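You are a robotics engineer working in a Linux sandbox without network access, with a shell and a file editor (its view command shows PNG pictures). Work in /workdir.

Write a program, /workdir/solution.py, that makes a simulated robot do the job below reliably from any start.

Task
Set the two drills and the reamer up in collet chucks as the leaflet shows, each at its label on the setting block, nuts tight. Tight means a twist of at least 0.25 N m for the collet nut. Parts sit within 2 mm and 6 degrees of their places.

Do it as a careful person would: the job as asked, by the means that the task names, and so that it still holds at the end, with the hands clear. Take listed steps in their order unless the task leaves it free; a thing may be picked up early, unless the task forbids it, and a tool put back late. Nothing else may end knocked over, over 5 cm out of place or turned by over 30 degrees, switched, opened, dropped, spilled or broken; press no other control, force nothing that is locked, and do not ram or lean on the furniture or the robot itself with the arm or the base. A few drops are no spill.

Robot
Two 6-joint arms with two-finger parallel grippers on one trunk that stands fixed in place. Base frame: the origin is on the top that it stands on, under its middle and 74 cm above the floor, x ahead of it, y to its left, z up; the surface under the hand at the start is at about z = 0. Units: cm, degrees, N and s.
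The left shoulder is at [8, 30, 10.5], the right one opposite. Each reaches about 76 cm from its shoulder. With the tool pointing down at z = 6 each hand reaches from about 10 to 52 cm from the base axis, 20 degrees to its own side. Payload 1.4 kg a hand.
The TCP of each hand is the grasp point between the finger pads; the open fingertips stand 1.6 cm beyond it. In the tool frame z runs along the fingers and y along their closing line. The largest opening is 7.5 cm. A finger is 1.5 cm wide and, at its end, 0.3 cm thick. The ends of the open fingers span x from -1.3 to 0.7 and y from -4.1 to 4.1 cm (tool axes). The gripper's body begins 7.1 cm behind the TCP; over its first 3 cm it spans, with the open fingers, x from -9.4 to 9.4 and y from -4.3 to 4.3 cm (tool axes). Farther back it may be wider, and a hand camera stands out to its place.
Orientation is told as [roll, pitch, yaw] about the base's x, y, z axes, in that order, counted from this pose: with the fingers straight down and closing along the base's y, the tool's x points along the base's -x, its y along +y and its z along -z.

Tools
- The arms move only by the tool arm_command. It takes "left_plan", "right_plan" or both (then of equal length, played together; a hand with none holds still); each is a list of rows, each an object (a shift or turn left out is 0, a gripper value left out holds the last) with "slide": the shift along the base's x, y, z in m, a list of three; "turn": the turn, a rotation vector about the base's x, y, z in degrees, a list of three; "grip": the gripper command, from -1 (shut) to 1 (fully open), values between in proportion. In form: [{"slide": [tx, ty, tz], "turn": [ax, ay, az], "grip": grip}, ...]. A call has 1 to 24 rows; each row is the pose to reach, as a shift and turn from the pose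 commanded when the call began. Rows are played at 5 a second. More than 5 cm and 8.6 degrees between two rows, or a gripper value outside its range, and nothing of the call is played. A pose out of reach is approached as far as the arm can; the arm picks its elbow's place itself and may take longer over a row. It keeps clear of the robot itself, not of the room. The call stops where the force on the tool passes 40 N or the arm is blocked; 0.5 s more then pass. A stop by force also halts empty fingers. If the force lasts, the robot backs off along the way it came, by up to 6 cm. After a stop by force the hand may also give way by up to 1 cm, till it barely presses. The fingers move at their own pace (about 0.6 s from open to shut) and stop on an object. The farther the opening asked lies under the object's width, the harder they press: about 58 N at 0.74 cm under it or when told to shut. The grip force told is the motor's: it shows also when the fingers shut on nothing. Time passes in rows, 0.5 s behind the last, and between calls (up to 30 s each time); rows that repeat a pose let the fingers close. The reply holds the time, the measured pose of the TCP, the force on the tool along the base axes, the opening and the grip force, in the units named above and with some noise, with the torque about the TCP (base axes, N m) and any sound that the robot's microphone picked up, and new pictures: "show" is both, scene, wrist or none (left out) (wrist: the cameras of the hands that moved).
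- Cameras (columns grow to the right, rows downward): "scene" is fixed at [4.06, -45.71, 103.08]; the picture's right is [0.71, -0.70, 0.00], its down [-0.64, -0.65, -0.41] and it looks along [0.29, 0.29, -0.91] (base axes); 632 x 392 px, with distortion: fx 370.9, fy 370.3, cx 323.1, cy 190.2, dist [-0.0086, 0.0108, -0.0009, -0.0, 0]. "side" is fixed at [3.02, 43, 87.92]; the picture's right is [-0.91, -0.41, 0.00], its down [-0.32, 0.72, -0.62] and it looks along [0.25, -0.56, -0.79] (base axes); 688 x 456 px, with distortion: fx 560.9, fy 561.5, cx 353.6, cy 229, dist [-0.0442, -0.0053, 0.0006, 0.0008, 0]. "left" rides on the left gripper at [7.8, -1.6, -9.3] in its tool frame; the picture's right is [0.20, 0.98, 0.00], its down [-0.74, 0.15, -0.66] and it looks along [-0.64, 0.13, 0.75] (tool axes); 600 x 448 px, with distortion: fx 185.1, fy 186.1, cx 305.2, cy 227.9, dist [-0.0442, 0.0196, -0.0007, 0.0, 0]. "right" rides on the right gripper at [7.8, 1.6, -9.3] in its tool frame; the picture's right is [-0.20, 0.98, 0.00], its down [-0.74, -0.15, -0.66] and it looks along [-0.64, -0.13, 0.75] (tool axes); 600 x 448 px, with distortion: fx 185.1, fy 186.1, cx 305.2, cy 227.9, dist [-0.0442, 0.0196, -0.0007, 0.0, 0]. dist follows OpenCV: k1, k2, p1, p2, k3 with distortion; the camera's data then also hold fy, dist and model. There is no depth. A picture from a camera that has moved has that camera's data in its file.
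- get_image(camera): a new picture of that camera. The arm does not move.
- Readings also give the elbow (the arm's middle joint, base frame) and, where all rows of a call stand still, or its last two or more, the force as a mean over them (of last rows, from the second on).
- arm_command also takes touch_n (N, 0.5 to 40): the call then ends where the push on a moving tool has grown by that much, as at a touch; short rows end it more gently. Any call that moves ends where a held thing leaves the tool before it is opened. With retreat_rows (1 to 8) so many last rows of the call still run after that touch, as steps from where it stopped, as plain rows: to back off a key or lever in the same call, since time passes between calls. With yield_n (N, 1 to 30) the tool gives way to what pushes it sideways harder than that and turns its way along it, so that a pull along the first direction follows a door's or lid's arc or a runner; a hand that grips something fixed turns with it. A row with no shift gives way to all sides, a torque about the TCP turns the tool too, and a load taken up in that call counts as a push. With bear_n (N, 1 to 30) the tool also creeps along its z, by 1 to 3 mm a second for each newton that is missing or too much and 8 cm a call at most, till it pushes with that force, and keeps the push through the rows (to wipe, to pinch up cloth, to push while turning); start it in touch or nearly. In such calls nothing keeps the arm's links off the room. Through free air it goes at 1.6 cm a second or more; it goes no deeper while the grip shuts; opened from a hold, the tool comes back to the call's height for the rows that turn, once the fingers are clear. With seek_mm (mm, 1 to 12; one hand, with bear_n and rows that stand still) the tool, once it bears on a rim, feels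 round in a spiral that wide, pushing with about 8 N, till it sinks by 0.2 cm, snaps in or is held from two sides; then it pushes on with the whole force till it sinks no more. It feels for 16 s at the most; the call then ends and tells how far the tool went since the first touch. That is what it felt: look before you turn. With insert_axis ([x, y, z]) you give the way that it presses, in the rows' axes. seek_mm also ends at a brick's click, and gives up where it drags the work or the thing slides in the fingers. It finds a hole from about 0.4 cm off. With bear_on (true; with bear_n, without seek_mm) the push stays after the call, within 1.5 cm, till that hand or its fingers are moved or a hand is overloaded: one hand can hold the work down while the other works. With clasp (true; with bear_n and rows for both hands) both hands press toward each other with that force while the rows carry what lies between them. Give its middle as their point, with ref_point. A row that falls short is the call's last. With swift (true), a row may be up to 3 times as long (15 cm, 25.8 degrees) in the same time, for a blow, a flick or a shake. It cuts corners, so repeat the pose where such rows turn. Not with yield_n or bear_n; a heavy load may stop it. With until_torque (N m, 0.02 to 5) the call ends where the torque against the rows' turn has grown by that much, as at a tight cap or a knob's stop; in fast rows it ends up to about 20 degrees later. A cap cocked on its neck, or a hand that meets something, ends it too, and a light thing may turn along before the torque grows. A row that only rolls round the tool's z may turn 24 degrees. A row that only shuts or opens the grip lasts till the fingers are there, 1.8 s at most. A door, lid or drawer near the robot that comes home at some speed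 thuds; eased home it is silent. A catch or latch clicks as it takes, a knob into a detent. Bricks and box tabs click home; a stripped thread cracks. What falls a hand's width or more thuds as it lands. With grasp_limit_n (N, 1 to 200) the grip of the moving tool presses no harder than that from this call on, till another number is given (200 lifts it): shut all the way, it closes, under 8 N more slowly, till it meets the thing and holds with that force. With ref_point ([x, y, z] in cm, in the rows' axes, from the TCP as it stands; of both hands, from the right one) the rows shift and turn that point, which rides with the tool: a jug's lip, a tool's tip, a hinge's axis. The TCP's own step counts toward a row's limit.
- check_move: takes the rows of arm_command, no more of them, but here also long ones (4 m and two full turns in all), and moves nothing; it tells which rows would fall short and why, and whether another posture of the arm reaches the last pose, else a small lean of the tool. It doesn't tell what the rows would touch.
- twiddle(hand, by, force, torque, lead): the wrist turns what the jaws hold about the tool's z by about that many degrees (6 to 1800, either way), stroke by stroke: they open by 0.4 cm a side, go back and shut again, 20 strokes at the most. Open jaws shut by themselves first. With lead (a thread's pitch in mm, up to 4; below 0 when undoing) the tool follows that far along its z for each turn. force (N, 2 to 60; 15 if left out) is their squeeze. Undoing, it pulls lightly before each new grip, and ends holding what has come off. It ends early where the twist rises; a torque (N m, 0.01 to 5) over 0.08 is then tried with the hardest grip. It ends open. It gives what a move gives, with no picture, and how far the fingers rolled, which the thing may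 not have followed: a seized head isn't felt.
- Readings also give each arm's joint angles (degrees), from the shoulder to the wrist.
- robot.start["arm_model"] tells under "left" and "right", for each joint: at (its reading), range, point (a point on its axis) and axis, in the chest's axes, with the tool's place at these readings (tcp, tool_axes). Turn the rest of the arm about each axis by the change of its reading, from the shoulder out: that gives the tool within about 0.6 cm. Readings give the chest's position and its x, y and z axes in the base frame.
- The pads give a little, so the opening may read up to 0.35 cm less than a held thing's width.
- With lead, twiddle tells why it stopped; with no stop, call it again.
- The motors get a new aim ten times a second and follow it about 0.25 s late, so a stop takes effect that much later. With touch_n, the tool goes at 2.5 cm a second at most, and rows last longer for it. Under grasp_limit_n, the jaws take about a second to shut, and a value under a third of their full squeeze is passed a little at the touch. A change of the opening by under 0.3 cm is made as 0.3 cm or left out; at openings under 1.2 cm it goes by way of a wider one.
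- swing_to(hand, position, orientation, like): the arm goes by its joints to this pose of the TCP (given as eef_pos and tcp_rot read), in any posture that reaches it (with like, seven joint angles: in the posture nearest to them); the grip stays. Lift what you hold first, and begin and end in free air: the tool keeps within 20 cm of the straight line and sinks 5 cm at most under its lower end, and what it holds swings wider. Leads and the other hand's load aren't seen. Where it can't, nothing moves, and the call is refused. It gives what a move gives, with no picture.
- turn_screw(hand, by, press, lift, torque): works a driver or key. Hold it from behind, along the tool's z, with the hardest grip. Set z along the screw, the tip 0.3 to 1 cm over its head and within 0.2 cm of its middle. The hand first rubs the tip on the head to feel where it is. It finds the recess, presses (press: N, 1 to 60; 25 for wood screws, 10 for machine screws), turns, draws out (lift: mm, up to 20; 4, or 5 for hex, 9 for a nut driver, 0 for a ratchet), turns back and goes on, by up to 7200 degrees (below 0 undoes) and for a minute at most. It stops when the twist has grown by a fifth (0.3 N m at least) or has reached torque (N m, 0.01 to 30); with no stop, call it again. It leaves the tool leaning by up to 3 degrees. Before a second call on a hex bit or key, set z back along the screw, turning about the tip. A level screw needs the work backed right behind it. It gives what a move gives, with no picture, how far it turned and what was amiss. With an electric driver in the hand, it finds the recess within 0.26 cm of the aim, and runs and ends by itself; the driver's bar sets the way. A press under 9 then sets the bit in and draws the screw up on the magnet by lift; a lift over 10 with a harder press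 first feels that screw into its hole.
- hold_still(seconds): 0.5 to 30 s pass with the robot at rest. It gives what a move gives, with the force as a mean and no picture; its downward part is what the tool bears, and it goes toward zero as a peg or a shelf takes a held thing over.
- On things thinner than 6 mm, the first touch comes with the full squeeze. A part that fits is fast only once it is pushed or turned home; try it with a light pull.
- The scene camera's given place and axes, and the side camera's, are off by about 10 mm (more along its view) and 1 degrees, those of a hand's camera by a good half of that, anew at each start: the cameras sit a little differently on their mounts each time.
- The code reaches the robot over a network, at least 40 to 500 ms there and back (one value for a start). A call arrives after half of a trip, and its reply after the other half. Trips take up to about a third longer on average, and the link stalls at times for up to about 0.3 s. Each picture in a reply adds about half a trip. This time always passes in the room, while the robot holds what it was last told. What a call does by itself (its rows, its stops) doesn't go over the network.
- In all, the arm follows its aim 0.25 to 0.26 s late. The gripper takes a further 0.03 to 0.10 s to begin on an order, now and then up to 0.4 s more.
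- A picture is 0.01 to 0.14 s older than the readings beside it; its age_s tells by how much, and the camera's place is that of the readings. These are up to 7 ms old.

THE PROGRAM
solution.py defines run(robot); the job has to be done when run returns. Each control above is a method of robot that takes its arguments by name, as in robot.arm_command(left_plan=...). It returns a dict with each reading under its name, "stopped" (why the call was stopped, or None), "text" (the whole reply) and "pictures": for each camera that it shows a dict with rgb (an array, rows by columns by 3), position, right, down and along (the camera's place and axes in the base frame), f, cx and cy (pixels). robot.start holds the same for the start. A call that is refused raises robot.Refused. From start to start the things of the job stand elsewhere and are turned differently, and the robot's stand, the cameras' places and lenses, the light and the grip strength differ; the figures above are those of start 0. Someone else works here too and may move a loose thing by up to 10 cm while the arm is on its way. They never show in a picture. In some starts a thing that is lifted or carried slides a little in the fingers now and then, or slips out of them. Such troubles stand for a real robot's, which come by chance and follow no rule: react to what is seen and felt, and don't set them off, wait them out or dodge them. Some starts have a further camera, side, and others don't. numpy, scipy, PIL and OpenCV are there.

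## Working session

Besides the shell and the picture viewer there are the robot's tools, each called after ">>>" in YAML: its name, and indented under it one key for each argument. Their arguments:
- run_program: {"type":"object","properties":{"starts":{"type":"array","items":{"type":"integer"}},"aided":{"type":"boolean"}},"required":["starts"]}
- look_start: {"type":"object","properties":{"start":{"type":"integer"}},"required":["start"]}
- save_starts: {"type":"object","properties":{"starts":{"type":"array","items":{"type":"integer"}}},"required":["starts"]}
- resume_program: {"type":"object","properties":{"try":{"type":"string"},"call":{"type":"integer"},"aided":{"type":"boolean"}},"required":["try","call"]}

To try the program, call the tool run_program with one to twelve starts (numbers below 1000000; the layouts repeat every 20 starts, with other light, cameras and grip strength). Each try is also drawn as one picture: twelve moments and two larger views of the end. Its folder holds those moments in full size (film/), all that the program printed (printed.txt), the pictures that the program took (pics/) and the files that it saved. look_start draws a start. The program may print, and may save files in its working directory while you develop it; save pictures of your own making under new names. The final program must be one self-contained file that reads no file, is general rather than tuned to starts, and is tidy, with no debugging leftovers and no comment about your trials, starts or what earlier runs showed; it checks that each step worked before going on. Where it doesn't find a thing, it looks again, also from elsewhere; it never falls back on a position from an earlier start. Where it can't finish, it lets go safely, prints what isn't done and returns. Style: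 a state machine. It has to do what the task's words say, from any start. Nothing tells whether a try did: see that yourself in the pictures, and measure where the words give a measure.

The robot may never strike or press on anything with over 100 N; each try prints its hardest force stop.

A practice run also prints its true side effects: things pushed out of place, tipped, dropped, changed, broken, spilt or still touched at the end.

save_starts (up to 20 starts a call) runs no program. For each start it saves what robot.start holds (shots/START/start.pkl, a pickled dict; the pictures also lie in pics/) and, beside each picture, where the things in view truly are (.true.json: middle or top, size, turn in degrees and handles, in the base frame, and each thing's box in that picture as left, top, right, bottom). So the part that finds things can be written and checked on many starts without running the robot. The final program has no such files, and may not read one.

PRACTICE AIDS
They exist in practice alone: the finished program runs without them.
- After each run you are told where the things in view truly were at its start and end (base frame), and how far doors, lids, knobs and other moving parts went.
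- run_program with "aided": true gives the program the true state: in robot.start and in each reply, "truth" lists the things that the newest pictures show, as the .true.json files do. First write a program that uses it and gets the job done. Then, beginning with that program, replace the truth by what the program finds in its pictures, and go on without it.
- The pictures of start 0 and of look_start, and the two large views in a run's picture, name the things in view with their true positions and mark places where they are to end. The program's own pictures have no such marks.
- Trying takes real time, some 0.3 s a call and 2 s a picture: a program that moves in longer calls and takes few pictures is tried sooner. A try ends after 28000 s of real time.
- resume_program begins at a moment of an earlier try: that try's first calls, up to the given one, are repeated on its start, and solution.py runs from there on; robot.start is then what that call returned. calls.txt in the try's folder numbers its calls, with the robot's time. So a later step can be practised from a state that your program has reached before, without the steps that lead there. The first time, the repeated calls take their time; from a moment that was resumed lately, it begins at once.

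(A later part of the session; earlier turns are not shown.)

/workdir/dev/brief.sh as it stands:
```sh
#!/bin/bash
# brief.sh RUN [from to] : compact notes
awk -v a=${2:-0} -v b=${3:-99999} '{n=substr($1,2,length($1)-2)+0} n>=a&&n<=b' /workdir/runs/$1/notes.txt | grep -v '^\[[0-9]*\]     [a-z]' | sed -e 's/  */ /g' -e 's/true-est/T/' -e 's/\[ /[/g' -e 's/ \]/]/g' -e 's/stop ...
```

View /workdir/v/o.png

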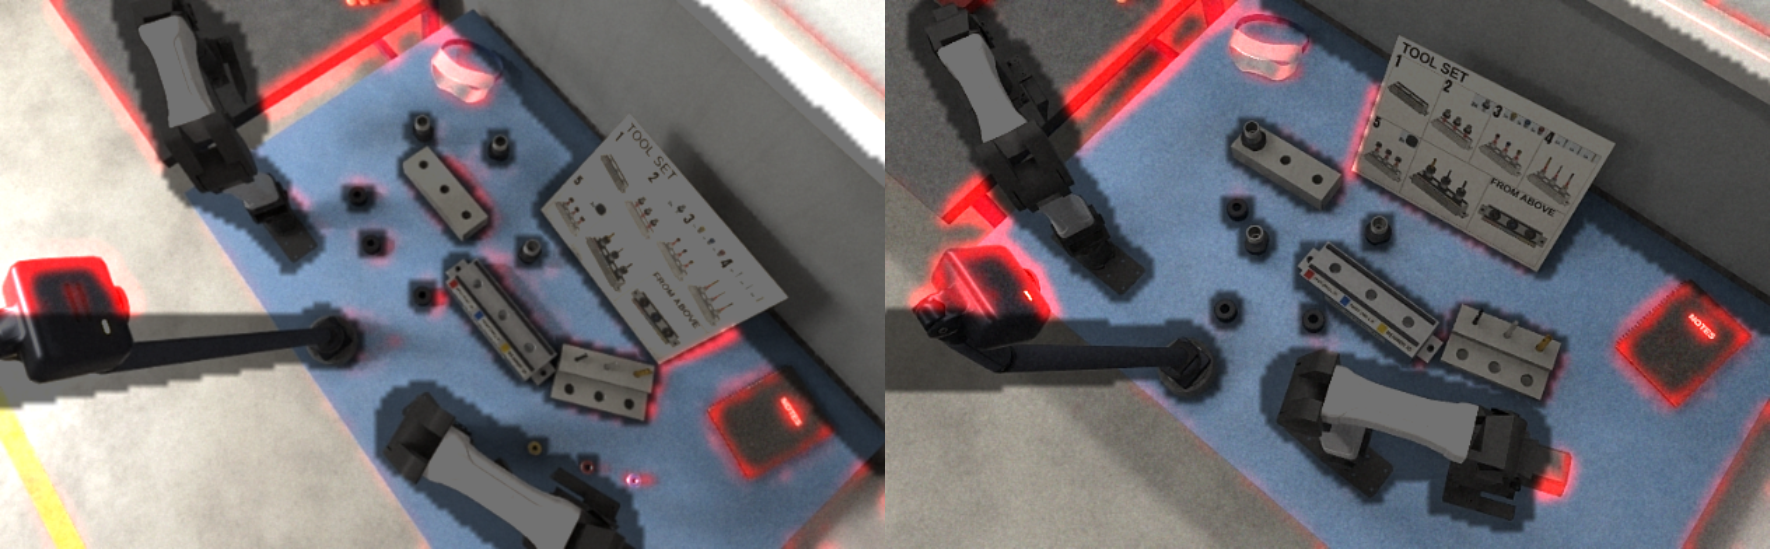

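>>> run_program:
  starts: [111,112,123,101,104,106]
  aided: true

```text
start 111: the program ran to its end; ended at 879 s after 289 calls; force stops 0; side effects: none; picture: runs/023_start111/film.png
truly, at the start (base frame, cm): collet chuck middle [42.5, 20.5, 5.1], turned -86.0 degrees; large collet middle [20.2, -52.2, 1.8], turned -2.0 degrees; spot drill middle [42.2, -47.9, 5.7], turned -75.0 degrees; collet chuck middle [26.0, 5.5, 4.5], turned 25.0 degrees; small collet middle [21.3, -56.6, 1.8], turned -89.0 degrees; twist drill middle [38.9, -36.0, 5.7], turned -75.0 degrees; collet chuck middle [41.8, -11.4, 4.5], turned 145.0 degrees; medium collet middle [18.0, -41.4, 1.8], turned 116.0 degrees; reamer middle [40.5, -41.9, 5.7], turned -75.0 degrees; collet nut middle [29.9, 14.4, 1.3], turned 66.0 degrees; collet nut middle [12.6, 2.1, 1.3], turned 8.0 degrees; collet nut middle [21.3, -12.0, 1.3], turned 91.0 degrees; drill stand middle [37.7, -42.7, 1.7], turned -75.0 degrees; chuck stand middle [43.1, 12.8, 2.3], turned -86.0 degrees; safety goggles middle [64.0, 35.0, 3.7], turned -70.0 degrees; leaflet middle [63.2, -17.5, 13.3], turned -84.0 degrees
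truly, at the end (base frame, cm): collet chuck middle [31.0, -9.5, 5.3], turned -92.0 degrees; large collet middle [31.0, -9.5, 9.2], turned 98.0 degrees; spot drill middle [31.0, -9.4, 11.7], turned -5.0 degrees; collet chuck middle [31.0, -18.0, 5.3], turned -92.0 degrees; small collet middle [31.0, -18.1, 9.2], turned -1.0 degrees; twist drill middle [31.0, -18.1, 11.7], turned -34.0 degrees; collet chuck middle [31.0, -26.5, 5.3], turned 88.0 degrees; medium collet middle [31.0, -26.5, 9.2], turned -163.0 degrees; reamer middle [31.0, -26.5, 11.7], turned -69.0 degrees; collet nut middle [31.0, -18.0, 10.0], turned -9.0 degrees; collet nut middle [31.0, -26.5, 10.0], turned -96.0 degrees; collet nut middle [31.0, -9.5, 10.0], turned 109.0 degrees; drill stand middle [37.7, -42.7, 1.7], turned -75.0 degrees

start 112: the program ran to its end; ended at 923 s after 311 calls; force stops 0; side effects: none; picture: runs/023_start112/film.png
truly, at the start (base frame, cm): collet chuck middle [44.0, 26.5, 4.5], turned -89.0 degrees; large collet middle [25.1, -51.2, 1.8], turned 70.0 degrees; spot drill middle [45.0, -44.2, 5.7], turned -52.0 degrees; collet chuck middle [54.5, 12.0, 4.5], turned 126.0 degrees; small collet middle [30.5, -58.5, 1.8], turned -47.0 degrees; twist drill middle [37.4, -34.4, 5.7], turned -52.0 degrees; collet chuck middle [44.2, -11.0, 4.5], turned -173.0 degrees; medium collet middle [19.3, -42.2, 1.8], turned -51.0 degrees; reamer middle [41.2, -39.3, 5.7], turned -52.0 degrees; collet nut middle [23.2, 24.0, 1.3], turned 21.0 degrees; collet nut middle [18.8, 12.6, 1.3], turned -149.0 degrees; collet nut middle [20.7, -3.7, 1.3], turned 114.0 degrees; drill stand middle [38.8, -41.1, 1.7], turned -52.0 degrees; chuck stand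 middle [39.0, 12.0, 2.3], turned -90.0 degrees; leaflet middle [62.3, -25.7, 13.3], turned -95.0 degrees; safety goggles middle [64.0, 35.0, 3.7], turned -70.0 degrees
truly, at the end (base frame, cm): collet chuck middle [31.0, -18.0, 5.3], turned -92.0 degrees; large collet middle [31.0, -9.4, 9.2], turned 157.0 degrees; spot drill middle [31.0, -9.4, 11.7], turned 1.0 degrees; collet chuck middle [31.0, -9.5, 5.3], turned 88.0 degrees; small collet middle [31.0, -18.0, 9.2], turned 28.0 degrees; twist drill middle [31.0, -18.0, 11.7], turned -25.0 degrees; collet chuck middle [31.0, -26.5, 5.3], turned 88.0 degrees; medium collet middle [31.0, -26.5, 9.2], turned 31.0 degrees; reamer middle [31.0, -26.5, 11.7], turned -12.0 degrees; collet nut middle [31.0, -9.5, 10.0], turned -49.0 degrees; collet nut middle [31.0, -26.5, 10.0], turned 127.0 degrees; collet nut middle [31.0, -18.0, 10.0], turned 97.0 degrees; drill stand middle [38.8, -41.1, 1.7], turned -52.0 degrees

start 123: the program ran to its end; ended at 925 s after 302 calls; force stops 0; side effects: none; picture: runs/023_start123/film.png
truly, at the start (base frame, cm): collet chuck middle [32.3, 18.6, 4.5], turned 149.0 degrees; large collet middle [20.4, -56.0, 1.8], turned -40.0 degrees; spot drill middle [40.8, -64.2, 5.7], turned -106.0 degrees; collet chuck middle [25.0, 3.0, 2.1], turned -96.0 degrees; small collet middle [14.6, -60.1, 1.8], turned -23.0 degrees; twist drill middle [44.2, -52.3, 5.7], turned -106.0 degrees; collet chuck middle [46.6, -11.2, 4.5], turned 88.0 degrees; medium collet middle [26.7, -43.1, 1.8], turned 127.0 degrees; reamer middle [42.5, -58.3, 5.7], turned -106.0 degrees; collet nut middle [20.2, 8.9, 1.3], turned 92.0 degrees; collet nut middle [10.6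, 0.2, 1.3], turned -1.0 degrees; collet nut middle [15.5, -13.7, 1.3], turned 109.0 degrees; drill stand middle [39.6, -57.5, 1.7], turned -106.0 degrees; safety goggles middle [64.0, 25.0, 3.7], turned -70.0 degrees; chuck stand middle [37.9, 0.1, 2.3], turned -91.0 degrees; leaflet middle [61.6, -23.4, 13.3], turned -89.0 degrees
truly, at the end (base frame, cm): collet chuck middle [31.0, -19.5, 5.3], turned 88.0 degrees; large collet middle [31.0, -19.5, 9.2], turned 41.0 degrees; spot drill middle [31.0, -19.5, 11.7], turned -41.0 degrees; collet chuck middle [31.0, -28.0, 5.3], turned 88.0 degrees; small collet middle [31.0, -28.0, 9.2], turned 57.0 degrees; twist drill middle [31.0, -28.0, 11.7], turned -76.0 degrees; collet chuck middle [31.0, -36.5, 5.3], turned 88.0 degrees; medium collet middle [31.0, -36.5, 9.2], turned -160.0 degrees; reamer middle [31.0, -36.5, 11.7], turned -92.0 degrees; collet nut middle [31.0, -36.5, 10.0], turned -23.0 degrees; collet nut middle [31.0, -19.5, 10.0], turned -170.0 degrees; collet nut middle [31.0, -28.0, 10.0], turned 45.0 degrees; drill stand middle [39.6, -57.5, 1.7], turned -106.0 degrees
grasp: the hand does not get to the nut

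start 101: the program ran to its end; ended at 968 s after 326 calls; force stops 0; side effects: none; picture: runs/023_start101/film.png
truly, at the start (base frame, cm): collet chuck middle [44.8, 30.8, 4.5], turned 89.0 degrees; large collet middle [26.6, -44.7, 1.8], turned 48.0 degrees; spot drill middle [46.5, -48.7, 5.7], turned -71.0 degrees; collet chuck middle [49.9, 14.1, 4.5], turned -115.0 degrees; small collet middle [18.5, -56.4, 1.8], turned -85.0 degrees; twist drill middle [42.5, -37.0, 5.7], turned -71.0 degrees; collet chuck middle [39.0, 4.2, 5.1], turned -90.0 degrees; medium collet middle [24.5, -35.9, 1.8], turned -168.0 degrees; reamer middle [44.5, -42.8, 5.7], turned -71.0 degrees; collet nut middle [20.3, 21.2, 1.3], turned -146.0 degrees; collet nut middle [26.6, 13.7, 1.3], turned -179.0 degrees; collet nut middle [22.8, 6.1, 1.3], turned -73.0 degrees; drill stand middle [41.6, -43.8, 1.7], turned -71.0 degrees; chuck stand middle [39.0, 12.0, 2.3], turned -90.0 degrees; safety goggles middle [64.0, 35.0, 3.7], turned -70.0 degrees; notebook middle [61.0, -68.0, 0.7], turned -102.0 degrees
truly, at the end (base frame, cm): collet chuck middle [31.0, -18.0, 5.3], turned 88.0 degrees; large collet middle [31.0, -9.5, 9.2], turned 115.0 degrees; spot drill middle [31.0, -9.5, 11.7], turned -5.0 degrees; collet chuck middle [31.0, -9.5, 5.3], turned -92.0 degrees; small collet middle [31.0, -18.0, 9.2], turned -1.0 degrees; twist drill middle [31.0, -18.0, 11.7], turned -35.0 degrees; collet chuck middle [31.0, -26.5, 5.3], turned -92.0 degrees; medium collet middle [31.0, -26.5, 9.2], turned -152.0 degrees; reamer middle [31.0, -26.5, 11.7], turned -36.0 degrees; collet nut middle [31.0, -9.5, 10.0], turned 163.0 degrees; collet nut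 middle [31.0, -18.0, 10.0], turned 123.0 degrees; collet nut middle [31.0, -26.5, 10.0], turned -147.0 degrees; drill stand middle [41.6, -43.8, 1.7], turned -71.0 degrees
insert: the left arm cannot reach along its way

start 104: the program ran to its end; ended at 896 s after 313 calls; force stops 0; side effects: none; picture: runs/023_start104/film.png
truly, at the start (base frame, cm): collet chuck middle [44.9, 24.7, 4.5], turned 87.0 degrees; large collet middle [11.7, -47.6, 1.8], turned 165.0 degrees; spot drill middle [37.0, -53.2, 5.7], turned -90.0 degrees; collet chuck middle [40.3, 6.4, 5.1], turned -95.0 degrees; small collet middle [29.2, -60.4, 1.8], turned -87.0 degrees; twist drill middle [37.0, -40.8, 5.7], turned -90.0 degrees; collet chuck middle [39.6, -1.3, 5.1], turned -95.0 degrees; medium collet middle [24.4, -38.2, 1.8], turned 105.0 degrees; reamer middle [37.0, -47.0, 5.7], turned -90.0 degrees; collet nut middle [31.2, 17.3, 1.3], turned -118.0 degrees; collet nut middle [22.5, 18.0, 1.3], turned 98.0 degrees; collet nut middle [26.5, 4.0, 1.3], turned 129.0 degrees; drill stand middle [34.0, -47.0, 1.7], turned -90.0 degrees; safety goggles middle [64.0, 35.0, 3.7], turned -70.0 degrees; chuck stand middle [40.3, 6.4, 2.3], turned -95.0 degrees; leaflet middle [60.6, -25.7, 13.3], turned -89.0 degrees
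truly, at the end (base frame, cm): collet chuck middle [31.0, -9.5, 5.3], turned 88.0 degrees; large collet middle [31.0, -9.5, 9.2], turned -55.0 degrees; spot drill middle [31.0, -9.5, 11.7], turned -11.0 degrees; collet chuck middle [31.0, -18.0, 5.3], turned -92.0 degrees; small collet middle [31.0, -18.0, 9.2], turned -4.0 degrees; twist drill middle [31.0, -18.0, 11.7], turned -34.0 degrees; collet chuck middle [31.0, -26.5, 5.3], turned -92.0 degrees; medium collet middle [31.0, -26.6, 9.2], turned 137.0 degrees; reamer middle [31.0, -26.6, 11.7], turned -72.0 degrees; collet nut middle [31.0, -9.5, 10.0], turned -153.0 degrees; collet nut middle [31.0, -18.0, 10.0], turned 18.0 degrees; collet nut middle [31.0, -26.5, 10.0], turned 53.0 degrees; drill stand middle [34.0, -47.0, 1.7], turned -90.0 degrees

start 106: the program ran to its end; ended at 1012 s after 344 calls; force stops 0; side effects: none; picture: runs/023_start106/film.png
truly, at the start (base frame, cm): collet chuck middle [36.5, 5.7, 4.5], turned 62.0 degrees; large collet middle [27.6, -60.2, 1.8], turned 174.0 degrees; spot drill middle [41.3, -57.5, 5.7], turned -113.0 degrees; collet chuck middle [46.6, 4.0, 5.1], turned -92.0 degrees; small collet middle [20.4, -62.6, 1.8], turned -20.0 degrees; twist drill middle [46.1, -46.1, 5.7], turned -113.0 degrees; collet chuck middle [46.3, -3.7, 5.1], turned -92.0 degrees; medium collet middle [19.7, -32.2, 1.8], turned 136.0 degrees; reamer middle [43.7, -51.8, 5.7], turned -113.0 degrees; collet nut middle [16.3, 19.7, 1.3], turned 11.0 degrees; collet nut middle [14.7, -4.0, 1.3], turned -156.0 degrees; collet nut middle [29.6, -8.6, 1.3], turned -83.0 degrees; safety goggles middle [64.0, 25.0, 3.7], turned -70.0 degrees; drill stand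 middle [40.9, -50.6, 1.7], turned -113.0 degrees; leaflet middle [65.3, -31.1, 13.3], turned -91.0 degrees; chuck stand middle [46.6, 4.0, 2.3], turned -92.0 degrees
truly, at the end (base frame, cm): collet chuck middle [31.0, -28.0, 5.3], turned 88.0 degrees; large collet middle [31.0, -19.5, 9.2], turned -104.0 degrees; spot drill middle [31.0, -19.5, 11.7], turned -47.0 degrees; collet chuck middle [31.0, -19.5, 5.3], turned -92.0 degrees; small collet middle [31.0, -28.0, 9.2], turned 45.0 degrees; twist drill middle [31.0, -28.0, 11.7], turned -77.0 degrees; collet chuck middle [31.0, -36.5, 5.3], turned -92.0 degrees; medium collet middle [31.0, -36.5, 9.2], turned 178.0 degrees; reamer middle [31.0, -36.5, 11.7], turned -99.0 degrees; collet nut middle [31.0, -28.0, 10.0], turned -80.0 degrees; collet nut middle [31.0, -36.5, 10.0], turned 89.0 degrees; collet nut middle [31.0, -19.5, 10.0], turned -96.0 degrees; drill stand middle [40.9, -50.6, 1.7], turned -113.0 degrees
carry: the nut has slipped out of the fingers
carry: the nut has slipped out of the fingers
approach: the nut is not where it was
```

```bash
cd /workdir; for s in 111 112 123 101 104 106; do echo == $s; grep '!!\|!seek\|!back\|!other\|examine\|END' runs/023_start$s/notes.txt | sed -e 's/  */ /g' | cut -c1-140; done
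```

```text
== 111
[289] END t=878 cpu=48 rss=371
== 112
[13] examine [24.2 -6.8 1.5] 2 -0.2 small collet [27.5 -6.5 6.83] tilt 138
[18] examine [27.5 -6.5 6.83] 4 -0.24 small collet [29. -9.8 6.4] tilt 72
[21] examine [ 32.6 -60.2 1.5] 2 0.17 small collet [ 30.5 -58.7 1.75] tilt 0
[311] END t=923 cpu=67 rss=442
== 123
[13] examine [25.55 2.77 2.3 ] 2 0.37 chuck [24.95 2.77 2.1 ] tilt 90
[254] !! grasp: the hand does not get to the nut
[302] END t=924 cpu=62 rss=376
== 101
[50] !back chuck [30.63 -9.18 10.1 ] yaw -111.1 tilt 2.2 true-est [-0.33 0.28 -0.2 ] yaw -90.0 tilt 1
[50] !! insert: the left arm cannot reach along its way
[50] !other seat None True
[63] !back chuck [30.58 -8.79 9.98] yaw -140.0 tilt 0.6 true-est [-0.18 0.29 -0.08] yaw -136.0 tilt 0
[326] END t=968 cpu=54 rss=370
== 104
[313] END t=896 cpu=50 rss=370
== 106
[13] examine [16.29 19.12 2.03] 2 0.76 nut [16.29 19.42 1.25] tilt 0
[162] !! carry: the nut has slipped out of the fingers
[172] examine [16.55 -2.45 1.25] 2 0.72 nut [16.55 -2.75 1.25] tilt 0
[270] !! carry: the nut has slipped out of the fingers
[282] examine [34.4 -6.35 1.25] 2 0.77 nut [34.4 -6.35 1.25] tilt 0
[286] !! approach: the nut is not where it was
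[299] examine [38.6 0.7 1.25] 2 0.7 nut [38.3 1. 1.25] tilt 0
[344] END t=1012 cpu=64 rss=377
```

>>> run_program:
  starts: [108,114,116,118,119,102]
  aided: true

```text
start 108: the program ran to its end; ended at 831 s after 307 calls; force stops 0; side effects: none; picture: runs/024_start108/film.png
truly, at the start (base frame, cm): collet chuck middle [58.6, 16.2, 4.5], turned 19.0 degrees; large collet middle [30.8, -46.0, 1.8], turned -153.0 degrees; spot drill middle [43.4, -49.9, 5.7], turned -99.0 degrees; collet chuck middle [37.1, 11.8, 5.1], turned -95.0 degrees; small collet middle [39.9, -60.0, 1.8], turned -97.0 degrees; twist drill middle [45.4, -37.6, 5.7], turned -99.0 degrees; collet chuck middle [40.2, -7.0, 4.5], turned 49.0 degrees; medium collet middle [26.9, -34.9, 1.8], turned 178.0 degrees; reamer middle [44.4, -43.7, 5.7], turned -99.0 degrees; collet nut middle [25.0, 25.1, 1.3], turned -81.0 degrees; collet nut middle [17.9, 2.1, 1.3], turned -140.0 degrees; collet nut middle [18.2, -8.8, 1.3], turned 173.0 degrees; drill stand middle [41.4, -43.3, 1.7], turned -99.0 degrees; chuck stand middle [37.1, 11.8, 2.3], turned -95.0 degrees; safety goggles middle [64.0, 35.0, 3.7], turned -70.0 degrees; notebook middle [61.0, -68.0, 0.7], turned -102.0 degrees
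truly, at the end (base frame, cm): collet chuck middle [31.0, -9.5, 5.3], turned -92.0 degrees; large collet middle [31.0, -9.5, 9.2], turned -86.0 degrees; spot drill middle [31.0, -9.5, 11.7], turned -28.0 degrees; collet chuck middle [31.0, -18.0, 5.3], turned -92.0 degrees; small collet middle [31.0, -18.0, 9.2], turned -28.0 degrees; twist drill middle [31.0, -18.0, 11.7], turned -58.0 degrees; collet chuck middle [31.0, -26.5, 5.3], turned 88.0 degrees; medium collet middle [31.0, -26.5, 9.2], turned -174.0 degrees; reamer middle [31.0, -26.5, 11.7], turned -77.0 degrees; collet nut middle [31.0, -9.5, 10.0], turned -151.0 degrees; collet nut middle [31.0, -26.5, 10.0], turned 134.0 degrees; collet nut middle [31.0, -18.0, 10.0], turned 114.0 degrees; drill stand middle [41.4, -43.3, 1.7], turned -99.0 degrees

start 114: the program ran to its end; ended at 915 s after 324 calls; force stops 0; side effects: none; picture: runs/024_start114/film.png
truly, at the start (base frame, cm): collet chuck middle [27.9, 42.4, 4.5], turned -114.0 degrees; large collet middle [31.0, -36.8, 1.8], turned -175.0 degrees; spot drill middle [41.8, -38.8, 5.7], turned -72.0 degrees; collet chuck middle [40.5, 24.8, 5.1], turned -113.0 degrees; small collet middle [24.3, -37.7, 1.8], turned 79.0 degrees; twist drill middle [37.9, -27.0, 5.7], turned -72.0 degrees; collet chuck middle [40.4, 7.8, 5.1], turned -106.0 degrees; medium collet middle [22.9, -26.7, 1.8], turned 23.0 degrees; reamer middle [39.9, -32.9, 5.7], turned -72.0 degrees; collet nut middle [22.4, 33.7, 1.3], turned -160.0 degrees; collet nut middle [26.2, 20.9, 1.3], turned 155.0 degrees; collet nut middle [7.3, 7.9, 1.3], turned -157.0 degrees; drill stand middle [37.0, -33.8, 1.7], turned -72.0 degrees; chuck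 stand middle [42.5, 15.3, 2.3], turned -106.0 degrees; safety goggles middle [64.0, 45.0, 3.7], turned -70.0 degrees; leaflet middle [64.7, -16.5, 13.3], turned -88.0 degrees
truly, at the end (base frame, cm): collet chuck middle [31.0, -8.0, 5.3], turned 88.0 degrees; large collet middle [31.0, 0.5, 9.2], turned -145.0 degrees; spot drill middle [31.0, 0.5, 11.7], turned -11.0 degrees; collet chuck middle [31.0, 0.5, 5.3], turned -92.0 degrees; small collet middle [31.0, -8.0, 9.2], turned 152.0 degrees; twist drill middle [31.0, -8.0, 11.7], turned -35.0 degrees; collet chuck middle [31.0, -16.5, 5.3], turned -92.0 degrees; medium collet middle [31.0, -16.5, 9.2], turned 67.0 degrees; reamer middle [31.0, -16.5, 11.7], turned -47.0 degrees; collet nut middle [31.0, -8.0, 10.0], turned 79.0 degrees; collet nut middle [31.0, -16.5, 10.0], turned 102.0 degrees; collet nut middle [31.0, 0.5, 10.0], turned -90.0 degrees; drill stand middle [37.0, -33.8, 1.7], turned -72.0 degrees

start 116: the program ran to its end; ended at 1034 s after 345 calls; force stops 0; side effects: none; picture: runs/024_start116/film.png
truly, at the start (base frame, cm): collet chuck middle [36.7, 40.2, 4.5], turned 177.0 degrees; large collet middle [23.3, -35.3, 1.8], turned -62.0 degrees; spot drill middle [46.4, -39.9, 5.7], turned -79.0 degrees; collet chuck middle [49.5, 20.6, 4.5], turned -163.0 degrees; small collet middle [23.4, -44.0, 1.8], turned -139.0 degrees; twist drill middle [44.1, -27.7, 5.7], turned -79.0 degrees; collet chuck middle [44.9, 8.5, 4.5], turned -180.0 degrees; medium collet middle [21.1, -24.6, 1.8], turned 116.0 degrees; reamer middle [45.2, -33.8, 5.7], turned -79.0 degrees; collet nut middle [29.3, 29.9, 1.3], turned -89.0 degrees; collet nut middle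 [18.1, 15.3, 1.3], turned -144.0 degrees; collet nut middle [15.8, 6.0, 1.3], turned -117.0 degrees; chuck stand middle [39.0, 22.0, 2.3], turned -90.0 degrees; drill stand middle [42.3, -34.4, 1.7], turned -79.0 degrees; leaflet middle [62.6, -16.7, 13.3], turned -94.0 degrees; safety goggles middle [64.0, 45.0, 3.7], turned -70.0 degrees
truly, at the end (base frame, cm): collet chuck middle [31.0, -16.5, 5.3], turned 88.0 degrees; large collet middle [31.0, 0.5, 9.2], turned 88.0 degrees; spot drill middle [31.0, 0.5, 11.7], turned -10.0 degrees; collet chuck middle [31.0, -8.0, 5.3], turned 88.0 degrees; small collet middle [31.0, -8.0, 9.2], turned -52.0 degrees; twist drill middle [31.0, -8.0, 11.7], turned -38.0 degrees; collet chuck middle [31.0, 0.5, 5.3], turned 88.0 degrees; medium collet middle [31.0, -16.5, 9.2], turned 160.0 degrees; reamer middle [31.0, -16.5, 11.7], turned -49.0 degrees; collet nut middle [31.0, 0.5, 10.0], turned -156.0 degrees; collet nut middle [31.0, -8.0, 10.0], turned 175.0 degrees; collet nut middle [31.0, -16.5, 10.0], turned 178.0 degrees; drill stand middle [42.3, -34.4, 1.7], turned -79.0 degrees; chuck stand middle [39.0, 22.0, 2.3], turned -90.0 degrees
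carry: the large collet has slipped out of the fingers
grasp: the nut has slipped out of the fingers

start 118: the program ran to its end; ended at 952 s after 320 calls; force stops 0; side effects: none; picture: runs/024_start118/film.png
truly, at the start (base frame, cm): collet chuck middle [52.4, 17.4, 4.5], turned -114.0 degrees; large collet middle [11.8, -50.3, 1.8], turned -144.0 degrees; spot drill middle [46.6, -47.7, 5.7], turned -62.0 degrees; collet chuck middle [38.1, 14.9, 5.1], turned -92.0 degrees; small collet middle [28.6, -57.5, 1.8], turned 14.0 degrees; twist drill middle [40.8, -36.7, 5.7], turned -62.0 degrees; collet chuck middle [42.5, 4.2, 5.0], turned -126.0 degrees; medium collet middle [16.2, -27.0, 1.8], turned -14.0 degrees; reamer middle [43.7, -42.2, 5.7], turned -62.0 degrees; collet nut middle [28.5, 24.1, 1.3], turned 18.0 degrees; collet nut middle [18.0, 11.2, 1.3], turned 106.0 degrees; collet nut middle [18.4, -11.9, 1.3], turned -28.0 degrees; drill stand middle [41.1, -43.6, 1.7], turned -62.0 degrees; chuck stand middle [38.1, 14.9, 2.3], turned -92.0 degrees; safety goggles middle [64.0, 35.0, 3.7], turned -70.0 degrees; leaflet middle [64.3, -18.9, 13.3], turned -84.0 degrees
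truly, at the end (base frame, cm): collet chuck middle [31.0, -9.5, 5.3], turned -92.0 degrees; large collet middle [31.0, -9.5, 9.2], turned -30.0 degrees; spot drill middle [31.0, -9.5, 11.7], turned -7.0 degrees; collet chuck middle [31.0, -18.0, 5.3], turned -92.0 degrees; small collet middle [31.0, -18.0, 9.2], turned 85.0 degrees; twist drill middle [31.0, -18.0, 11.7], turned -26.0 degrees; collet chuck middle [31.0, -26.5, 5.3], turned -92.0 degrees; medium collet middle [31.0, -26.5, 9.2], turned 165.0 degrees; reamer middle [31.0, -26.5, 11.7], turned -22.0 degrees; collet nut middle [31.0, -9.5, 10.0], turned -41.0 degrees; collet nut middle [31.0, -26.5, 10.0], turned 17.0 degrees; collet nut middle [31.0, -18.0, 10.0], turned -56.0 degrees; drill stand middle [41.0, -43.6, 1.7], turned -62.0 degrees; chuck stand middle [38.1, 14.9, 2.3], turned -92.0 degrees
release: the medium collet does not sit in its place

start 119: the program ran to its end; ended at 1018 s after 360 calls; force stops 0; side effects: none; picture: runs/024_start119/film.png
truly, at the start (base frame, cm): collet chuck middle [39.2, 22.0, 4.5], turned 21.0 degrees; large collet middle [40.5, -46.1, 2.2], turned -82.0 degrees; spot drill middle [47.3, -51.5, 5.7], turned -82.0 degrees; collet chuck middle [39.6, 1.0, 5.1], turned -67.0 degrees; small collet middle [16.4, -46.2, 1.8], turned 14.0 degrees; twist drill middle [45.6, -39.2, 5.7], turned -82.0 degrees; collet chuck middle [42.7, -6.2, 5.1], turned -67.0 degrees; medium collet middle [19.2, -29.5, 1.8], turned -157.0 degrees; reamer middle [46.5, -45.3, 5.7], turned -82.0 degrees; collet nut middle [17.1, 24.7, 1.3], turned -53.0 degrees; collet nut middle [26.5, 15.2, 1.3], turned 106.0 degrees; collet nut middle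 [16.6, -8.1, 1.3], turned -111.0 degrees; drill stand middle [43.5, -45.7, 1.7], turned -82.0 degrees; safety goggles middle [64.0, 35.0, 3.7], turned -70.0 degrees; chuck stand middle [39.6, 1.0, 2.3], turned -67.0 degrees; leaflet middle [64.8, -26.3, 13.3], turned -95.0 degrees
truly, at the end (base frame, cm): collet chuck middle [31.0, -9.5, 5.3], turned -92.0 degrees; large collet middle [31.0, -9.5, 9.2], turned -43.0 degrees; spot drill middle [31.0, -9.5, 11.7], turned -13.0 degrees; collet chuck middle [31.0, -18.0, 5.3], turned -92.0 degrees; small collet middle [31.0, -18.0, 9.2], turned -80.0 degrees; twist drill middle [31.0, -18.0, 11.7], turned -42.0 degrees; collet chuck middle [31.0, -26.5, 5.3], turned -92.0 degrees; medium collet middle [31.0, -26.5, 9.2], turned -104.0 degrees; reamer middle [31.0, -26.5, 11.7], turned -58.0 degrees; collet nut middle [31.0, -9.5, 10.0], turned -97.0 degrees; collet nut middle [31.0, -18.0, 10.0], turned 39.0 degrees; collet nut middle [31.0, -26.5, 10.0], turned 119.0 degrees; drill stand middle [43.5, -45.7, 1.7], turned -82.0 degrees
carry: the small collet has slipped out of the fingers
approach: the small collet is not where it was
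grasp: the small collet is not where it was
grasp: the small collet is not where it was

start 102: the program ran to its end; ended at 907 s after 309 calls; force stops 0; side effects: none; picture: runs/024_start102/film.png
truly, at the start (base frame, cm): collet chuck middle [32.3, 14.4, 4.5], turned -1.0 degrees; large collet middle [55.5, -52.0, 1.8], turned 28.0 degrees; spot drill middle [71.7, -26.0, 5.7], turned -32.0 degrees; collet chuck middle [24.5, 4.5, 5.1], turned -39.0 degrees; small collet middle [58.0, -39.8, 1.8], turned -7.0 degrees; twist drill middle [61.2, -19.5, 5.7], turned -32.0 degrees; collet chuck middle [37.1, 7.5, 4.5], turned -135.0 degrees; medium collet middle [51.7, -46.5, 1.8], turned -126.0 degrees; reamer middle [66.4, -22.7, 5.7], turned -32.0 degrees; collet nut middle [9.8, 14.1, 1.3], turned 23.0 degrees; collet nut middle [17.3, -14.4, 1.3], turned -158.0 degrees; collet nut middle [20.6, -4.9, 1.3], turned -159.0 degrees; safety goggles middle [27.6, 41.7, 3.7], turned -25.0 degrees; drill stand middle [64.9, -25.3, 1.7], turned -32.0 degrees; chuck stand middle [24.5, 4.5, 2.3], turned -39.0 degrees; leaflet middle [65.1, 3.9, 13.3], turned -46.0 degrees
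truly, at the end (base frame, cm): collet chuck middle [35.7, -13.1, 5.3], turned -47.0 degrees; large collet middle [35.7, -13.1, 9.2], turned 86.0 degrees; spot drill middle [35.7, -13.1, 11.7], turned -18.0 degrees; collet chuck middle [47.7, -25.1, 5.3], turned -47.0 degrees; small collet middle [41.7, -19.1, 9.2], turned 3.0 degrees; twist drill middle [41.7, -19.1, 11.7], turned -15.0 degrees; collet chuck middle [41.7, -19.1, 5.3], turned 134.0 degrees; medium collet middle [47.8, -25.1, 9.2], turned -109.0 degrees; reamer middle [47.8, -25.1, 11.7], turned -72.0 degrees; collet nut middle [41.7, -19.1, 10.0], turned -88.0 degrees; collet nut middle [35.7, -13.1, 10.0], turned -168.0 degrees; collet nut middle [47.7, -25.1, 10.0], turned 117.0 degrees; safety goggles middle [27.6, 41.7, 3.7], turned -25.0 degrees
```

```bash
cd /workdir; cp -r src /tmp/src_024; for s in 108 114 116 118 119 102; do echo == $s; grep '!!\|!seek\|!back\|!other\|examine\|END' runs/024_start$s/notes.txt | sed -e 's/  */ /g' | cut -c1-140; done
```

```text
== 108
[11] examine [ 40.4 -59.75 1.85] 2 0.41 small collet [ 40.4 -59.75 1.75] tilt 0
[107] !back reamer [ 30.65 -26.18 16.75] yaw 26.4 tilt 0.9 true-est [ 0.35 -0.32 -0.05] yaw -73.0 tilt 1
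[307] END t=831 cpu=51 rss=383
== 114
[13] examine [7.4 7.05 2.03] 2 0.66 nut [7.4 7.35 1.25] tilt 0
[57] !back chuck [30.65 -0.32 10.13] yaw 88.1 tilt 1.4 true-est [-0.15 0.72 -0.13] yaw -89.0 tilt 2
[324] END t=915 cpu=58 rss=413
== 116
[83] !! carry: the large collet has slipped out of the fingers
[91] examine [ 24.02 -35.34 1.13] 2 0.48 large collet [ 24.02 -35.34 1.12] tilt 82
[193] !! grasp: the nut has slipped out of the fingers
[205] examine [15.95 5.35 1.25] 2 0.79 nut [15.95 5.35 1.25] tilt 0
[345] END t=1034 cpu=58 rss=365
== 118
[12] examine [ 16.55 -26.75 1.85] 2 0.51 medium collet [ 16.55 -27.05 1.75] tilt 0
[69] !! release: the medium collet does not sit in its place
[77] examine [ 20. -33.2 1. ] 2 -0.72 medium collet [ 23.6 -29.6 1.12] tilt 82
[81] examine [36.8 2.8 1.5] 2 -0.47 medium collet [36.5 3.1 1.12] tilt 82
[83] examine [39.8 4. 1. ] 2 -0.46 medium collet [38. 7.6 5.76] tilt 86
[87] examine [ 30.92 -26.07 10.89] 2 0.09 medium collet [ 30.94 -26.01 9.29] tilt 0
[91] examine [ 30.94 -26.01 9.29] 4 0.12 medium collet [ 30.93 -26. 9.29] tilt 0
[320] END t=952 cpu=82 rss=397
== 119
[13] examine [ 20. -30.2 1.5] 2 0.34 medium collet [ 19.7 -29.6 1.75] tilt 0
[74] !! carry: the small collet has slipped out of the fingers
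[80] examine [ 22.44 -40.9 1.13] 2 0.55 small collet [ 22.44 -40.9 1.12] tilt 82
[91] !! approach: the small collet is not where it was
[99] examine [ 25.4 -45.2 1.5] 2 0.22 small collet [ 26. -45.8 1.12] tilt 82
[101] !! grasp: the small collet is not where it was
[109] examine [ 25.4 -45.8 1.5] 2 0.34 small collet [ 26. -46.1 1.12] tilt 82
[111] !! grasp: the small collet is not where it was
[119] examine [ 25.4 -45.8 1.5] 2 0.36 small collet [ 26. -46.1 1.12] tilt 82
[360] END t=1018 cpu=70 rss=376
== 102
[309] END t=907 cpu=46 rss=366
```

```bash
cd /workdir; W=150 dev/brief.sh 024_start118 62 70; echo; W=150 dev/brief.sh 024_start119 80 135 | grep -v peer; echo;  W=150 dev/brief.sh 023_start123 250 260; echo; W=150 dev/brief.sh 023_start101 42 64
```

```text
[62] track r medium collet [16.51 -26.47 4.16] yaw -0.1 tilt 0.4 T [-0.01 -0.53 0.04] yaw -14.0 tilt 1 NOFIT
[62] track r medium collet [16.51 -26.47 4.16] yaw -0.1 tilt 0.4 T [-0.01 -0.53 0.04] yaw -14.0 tilt 1 NOFIT
[62] track r medium collet [16.54 -26.56 4.21] yaw -0.1 tilt 0.5 T [-0.04 -0.44 -0.01] yaw -14.0 tilt 1 sup 0.42 len 291 off 2.0
[62] == CARRY t=183
[64] track r medium collet [30.94 -26.04 12.96] yaw -179.4 tilt 0.6 T [0.16 -0.46 0.04] yaw 166.0 tilt 2 NOFIT
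[64] track r medium collet [30.94 -26.04 12.97] yaw -179.4 tilt 1.0 T [0.16 -0.46 0.03] yaw 166.0 tilt 2 sup 0.47 len 313 off 1.3
[64] == INSERT t=192
[65] track r medium collet [30.94 -26.02 12.46] yaw -180.0 tilt 0.3 T [0.06 -0.48 0.04] yaw 166.0 tilt 1 NOFIT
[65] track r medium collet [30.94 -26.02 12.46] yaw -180.0 tilt 0.4 T [0.06 -0.48 0.04] yaw 166.0 tilt 1 sup 0.47 len 313 off 0.7
[66] track r medium collet [30.92 -26.01 12.08] yaw -179.7 tilt 0.3 T [0.08 -0.49 0.12] yaw 166.0 tilt 1 NOFIT
[66] track r medium collet [30.92 -26.01 12.09] yaw -179.7 tilt 0.4 T [0.08 -0.49 0.11] yaw 166.0 tilt 1 sup 0.48 len 313 off 0.4
[66] load [0.02 2.79 0.05] F [0.07 -0.04 -0.42] w 2.48
[67] play p [31.03 -26.26 11.63] w 2.48 F [-1.3 0.7 -0.6] T [0.02 0.02 0.01]
[67] load [0.06 0.39 0.32] 1.96 F [-1.3 0.7 -0.6] w 2.48
[67] == RELEASE t=197
[68] grip p [31.03 -26.19 11.64] w 4.55 F [-0.12 0.34 0.08] T [-0.01 0.01 0.]
[69] track r medium collet [30.92 -26.07 8.79] yaw -88.3 tilt 3.0 T [0.08 -0.43 0.41] yaw 168.0 tilt 0 sup 0.45 len 217 off 1.4
[69] !! release: the medium collet does not sit in its place
[69] == RECOVER t=200

[80] examine [22.44 -40.9 1.13] 2 0.55 small collet [22.44 -40.9 1.12] tilt 82
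[80] accept small collet [22.46 -40.96 1.12] yaw -128.5 tilt 80.1 T [-0.46 -0.04 -0.02] yaw 47.0 tilt 81 0.0
[80] == SEARCH t=223
[80] == CHOOSE t=223
[80] plan right small collet [22.46 -40.96 1.12] yaw -128.5 tilt 80.1 T [-0.46 -0.04 -0.02] yaw 47.0 tilt 81 -> None pitch 45 tilt 18
[80] == APPROACH t=223
[82] track r small collet [22.34 -40.58 1.16] yaw -126.4 tilt 80.9 T [-0.34 -0.42 -0.06] yaw 47.0 tilt 81 sup 0.65 len 195 off 1.0
[82] resemblance small collet 0.32
[82] == GRASP t=236
[83] track r small collet [22.35 -40.58 1.18] yaw -126.4 tilt 82.2 T [-0.35 -0.42 -0.08] yaw 47.0 tilt 81 sup 0.62 len 201 off 1.8
[83] resemblance small collet 0.32
[84] play p [22.26 -40.99 2.41] w 5.61 F [0.28 -0.7 0.31] T [0.01 -0.02 -0.02]
[85] grip p [22.34 -40.94 2.42] w 3.51 F [0.2 0.17 0.25] T [0. 0.03 0.02]
[86] track r small collet [22.38 -40.58 3.38] yaw -126.7 tilt 83.3 T [-0.28 -0.32 0.12] yaw 47.0 tilt 81 sup 0.53 len 140 off 2.2
[86] == CARRY t=243
[87] watch None
[87] track r small collet [26.1 -45.95 3.07] yaw 2.3 tilt 82.2 T [-0.6 0.05 0.23] yaw 176.0 tilt 80 sup 0.55 len 130 off 1.4
[87] == INSERT t=249
[88] stopped: row 8 (right hand): the force on the tool changed by as much as was asked; the 
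[88] play p [25.76 -45.63 2.39] w 3.49 F [1.22 0.34 7.33] T [-0.04 -0.03 0.01]
[88] == RELEASE t=251
[89] grip p [25.77 -45.63 2.39] w 5.59 F [-0.09 0.17 0.05] T [0.03 -0.01 0.04]
[90] track r small collet [25.88 -45.86 1.1] yaw 2.2 tilt 83.2 T [-0.48 -0.04 -0.] yaw 177.0 tilt 81 sup 0.69 len 195 off 1.0
[90] resemblance small collet 0.34
[90] == CHOOSE t=254
[90] plan right small collet [25.88 -45.86 1.1] yaw 2.2 tilt 83.2 T [-0.48 -0.04 -0.] yaw 177.0 tilt 81 -> 1 pitch 60 tilt 23
[90] == APPROACH t=254
[91] track r small collet [25.69 -45.95 1.06] yaw 2.5 tilt 79.4 T [-0.29 0.05 0.04] yaw 177.0 tilt 81 sup 0.42 len 201 off 2.0
[91] resemblance small collet -0.08
[91] !! approach: the small collet is not where it was
[91] == RECOVER t=260
[94] grip p [26.03 -49.89 7.13] w 6.09 F [0.12 0.33 0.25] T [-0.01 -0.01 0.]
[97] hints [array([26. , -45.8, 1.])]
[97] == SEARCH t=268
[97] == INSPECT t=268
[99] examine [25.4 -45.2 1.5] 2 0.22 small collet [26. -45.8 1.12] tilt 82
[99] accept small collet [26. -45.93 1.09] yaw 0.4 tilt 83.4 T [-0.6 0.03 0.01] yaw 177.0 tilt 81 0.0
[99] == SEARCH t=276
[99] == CHOOSE t=276
[99] plan right small collet [26. -45.93 1.09] yaw 0.4 tilt 83.4 T [-0.6 0.03 0.01] yaw 177.0 tilt 81 -> 1 pitch 60 tilt 23
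[99] == APPROACH t=276
[100] track r small collet [25.83 -46. 1.06] yaw 0.5 tilt 82.7 T [-0.43 0.1 0.04] yaw 177.0 tilt 81 sup 0.39 len 206 off 2.3
[100] resemblance small collet 0.13
[100] == GRASP t=281
[101] track r small collet [25.82 -46.03 1.03] yaw 0.5 tilt 82.6 T [-0.42 0.13 0.07] yaw 177.0 tilt 81 sup 0.32 len 237 off 0.9
[101] resemblance small collet 0.13
[101] !! grasp: the small collet is not where it was
[101] == RECOVER t=282
[104] grip p [25.8 -48.62 4.2] w 5.8 F [0.3 -0.41 0.1] T [-0.01 0. -0.02]
[107] hints []
[107] == SEARCH t=291
[107] == INSPECT t=291
[109] examine [25.4 -45.8 1.5] 2 0.34 small collet [26. -46.1 1.12] tilt 82
[109] accept small collet [25.94 -46.07 1.11] yaw 0.8 tilt 80.3 T [-0.54 0.17 -0.01] yaw 177.0 tilt 81 0.0
[109] == SEARCH t=299
[109] == CHOOSE t=299
[109] plan right small collet [25.94 -46.07 1.11] yaw 0.8 tilt 80.3 T [-0.54 0.17 -0.01] yaw 177.0 tilt 81 -> 1 pitch 60 tilt 20
[109] == APPROACH t=299
[110] track r small collet [25.81 -46.06 1.1] yaw 0.7 tilt 79.9 T [-0.41 0.16 0.] yaw 177.0 tilt 81 sup 0.38 len 212 off 1.8
[110] resemblance small collet 0.13
[110] == GRASP t=306
[111] track r small collet [25.79 -46.06 1.08] yaw 0.6 tilt 79.9 T [-0.39 0.16 0.02] yaw 177.0 tilt 81 sup 0.33 len 239 off 1.2
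[111] resemblance small collet 0.13
[111] !! grasp: the small collet is not where it was
[111] == RECOVER t=308
[114] grip p [25.79 -48.46 4.41] w 5.8 F [0.12 -0.7 0.] T [-0.01 -0.03 0.03]
[117] hints []
[117] == SEARCH t=317
[117] == INSPECT t=317
[119] examine [25.4 -45.8 1.5] 2 0.36 small collet [26. -46.1 1.12] tilt 82
[119] accept small collet [25.98 -46.08 1.1] yaw 0.3 tilt 81.6 T [-0.58 0.18 -0.] yaw 177.0 tilt 81 0.0
[119] == SEARCH t=324
[119] == CHOOSE t=324
[119] plan right small collet [25.98 -46.08 1.1] yaw 0.3 tilt 81.6 T [-0.58 0.18 -0.] yaw 177.0 tilt 81 -> 1 pitch 60 tilt 22
[119] == APPROACH t=324
[120] track r small collet [25.81 -46.02 1.06] yaw -0.0 tilt 80.8 T [-0.41 0.12 0.04] yaw 177.0 tilt 81 sup 0.44 len 210 off 2.8
[120] resemblance small collet 0.13
[120] == GRASP t=329
[121] track r small collet [25.79 -46.01 1.03] yaw -0.3 tilt 81.1 T [-0.39 0.11 0.07] yaw 177.0 tilt 81 sup 0.39 len 236 off 1.4
[121] resemblance small collet 0.13
[122] play p [25.85 -47.54 2.11] w 4.6 F [-0.54 0.58 0.52] T [0. 0. 0.01]
[123] grip p [25.85 -47.53 2.09] w 2.39 F [-0.02 -0.32 0.34] T [-0.01 -0.02 0.]
[124] track r small collet [25.97 -46.27 3.24] yaw -0.3 tilt 80.8 T [-0.57 0.27 0.06] yaw 177.0 tilt 81 NOFIT
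[124] track r small collet [25.97 -46.27 3.24] yaw -0.3 tilt 80.8 T [-0.57 0.27 0.06] yaw 177.0 tilt 81 NOFIT
[124] track r small collet [25.93 -46.29 3.26] yaw -0.5 tilt 81.3 T [-0.53 0.29 0.04] yaw 177.0 tilt 81 sup 0.40 len 184 off 1.2
[124] == CARRY t=336
[128] watch [-7.09 20.93 6.55]
[130] track r small collet [31.42 -18.25 12.94] yaw 115.3 tilt 0.2 T [-0.72 0.15 -0.14] yaw -80.0 tilt 1 NOFIT
[130] track r small collet [31.26 -18.33 12.93] yaw 115.3 tilt 0.3 T [-0.56 0.23 -0.13] yaw -80.0 tilt 1 sup 0.49 len 191 off 1.4
[130] track l small collet [31.28 -18.32 12.93] yaw 115.3 tilt 0.5 T [-0.58 0.22 -0.13] yaw -80.0 tilt 1 sup 0.54 len 42 off 0.7
[130] == INSERT t=351
[132] track r small collet [31.59 -18.13 12.43] yaw 116.2 tilt 0.4 T [-0.59 0.13 -0.13] yaw -79.0 tilt 2 NOFIT
[132] track r small collet [31.59 -18.13 12.43] yaw 116.2 tilt 0.5 T [-0.59 0.13 -0.13] yaw -79.0 tilt 2 sup 0.46 len 188 off 0.3
[132] track l small collet [31.59 -18.13 12.43] yaw 116.2 tilt 0.5 T [-0.59 0.13 -0.13] yaw -79.0 tilt 2 sup 0.67 len 41 off 0.2
[134] load [0.03 2.66 0.54] F [0.32 0.73 -0.12] w 2.39
[135] play p [30.9 -18.33 12.52] w 2.39 F [0.6 0.1 0.] T [-0.02 0. 0.01]

[250] track r nut [10.14 0.27 1.24] yaw -0.0 tilt 0.0 T [0.46 -0.07 0.06] yaw -1.0 tilt 0 sup 0.70 len 198 off 1.6
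[250] resemblance nut 0.76
[250] == GRASP t=750
[251] track r nut [10.09 0.3 1.24] yaw -0.0 tilt 0.1 T [0.51 -0.1 0.06] yaw -1.0 tilt 0 sup 0.65 len 229 off 1.3
[251] resemblance nut 0.76
[252] play p [10.14 -0.2 3.34] w 6.14 F [-0.6 -0.5 -0.2] T [-0.03 0. -0.01]
[253] play p [10.14 -0.21 3.34] w 6.14 F [0.4 -0.5 1.2] T [-0.03 0.02 -0.02]
[254] play p [10.14 -0.21 3.34] w 6.14 F [0.6 -0.2 0.4] T [-0.03 0.01 0.01]
[254] !! grasp: the hand does not get to the nut
[254] == RECOVER t=756
[255] grip p [10.16 -0.21 3.24] w 7.33 F [0.33 0.15 0.44] T [-0.02 -0.01 0.]
[256] == CHOOSE t=760
[256] plan right nut [10.09 0.3 1.24] yaw -0.0 tilt 0.1 T [0.51 -0.1 0.06] yaw -1.0 tilt 0 -> 0 pitch 35 tilt 35
[256] == APPROACH t=760
[257] track r nut [10.08 0.27 1.26] yaw 0.0 tilt 0.1 T [0.52 -0.07 0.04] yaw -1.0 tilt 0 sup 0.63 len 184 off 2.5
[257] resemblance nut 0.44
[257] == GRASP t=764
[258] track r nut [10.07 0.26 1.27] yaw 0.0 tilt 0.1 T [0.53 -0.06 0.03] yaw -1.0 tilt 0 sup 0.63 len 190 off 2.1
[258] resemblance nut 0.28
[259] play p [10.48 0.02 2.27] w 6.14 F [-0.01 0.02 0.68] T [-0.04 0.01 0.02]
[260] grip p [10.41 0.03 2.29] w 4.03 F [0.27 -0.61 0.11] T [0.01 0.01 0.01]

[45] load [0.08 4.49 0.18] F [0.11 -0.03 -4.59] w 3.14
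[46] stopped: row 4 (left hand): the force on the tool changed by as much as was asked; the c
[46] play p [30.67 -9.61 12.92] w 3.14 F [0.1 -0.2 -2.8] T [-0.01 -0.04 -0.01]
[46] load [0.11 3.84 0.37] 0.16 F [0.1 -0.2 -2.8] w 3.14
[48] watch [-7.93 -23.62 18.92]
[50] track l chuck [30.85 -9.24 9.75] yaw 90.0 tilt 2.1 T [-0.55 0.34 0.15] yaw -90.0 tilt 1 sup 0.58 len 402 off 0.8
[50] track r chuck [30.63 -9.18 10.1] yaw -111.1 tilt 2.2 T [-0.33 0.28 -0.2] yaw -90.0 tilt 1 sup 0.65 len 119 off 2.1
[50] !back chuck [30.63 -9.18 10.1] yaw -111.1 tilt 2.2 T [-0.33 0.28 -0.2] yaw -90.0 tilt 1
[50] !! insert: the left arm cannot reach along its way
[50] == RECOVER t=153
[50] == CARRY t=153
[50] !other seat None True
[52] track l chuck [30.84 -9.8 10.17] yaw -128.3 tilt 1.9 T [-0.34 0.5 0.13] yaw -129.0 tilt 1 sup 0.55 len 397 off 1.3
[52] == CARRY t=163
[53] track l chuck [31.19 -9.61 10.81] yaw -135.4 tilt 0.1 T [-0.29 0.61 0.19] yaw -136.0 tilt 2 sup 0.57 len 399 off 0.5
[53] == INSERT t=165
[58] load [0.08 3.52 0.17] F [-0.95 1.15 -5.28] w 3.14
[59] stopped: row 5 (left hand): the force on the tool changed by as much as was asked; the c
[59] play p [30.74 -9.25 12.91] w 3.14 F [-0.5 0.1 -1.1] T [-0.01 0. 0.]
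[59] load [0.11 3.01 0.31] 0.19 F [-0.5 0.1 -1.1] w 3.14
[61] watch [-22.36 -11.05 17.96]
[63] track l chuck [30.67 -9.07 9.72] yaw -135.3 tilt 2.2 T [-0.27 0.57 0.18] yaw -136.0 tilt 0 sup 0.54 len 397 off 0.6
[63] track r chuck [30.58 -8.79 9.98] yaw -140.0 tilt 0.6 T [-0.18 0.29 -0.08] yaw -136.0 tilt 0 sup 0.64 len 127 off 1.8
[63] !back chuck [30.58 -8.79 9.98] yaw -140.0 tilt 0.6 T [-0.18 0.29 -0.08] yaw -136.0 tilt 0
```

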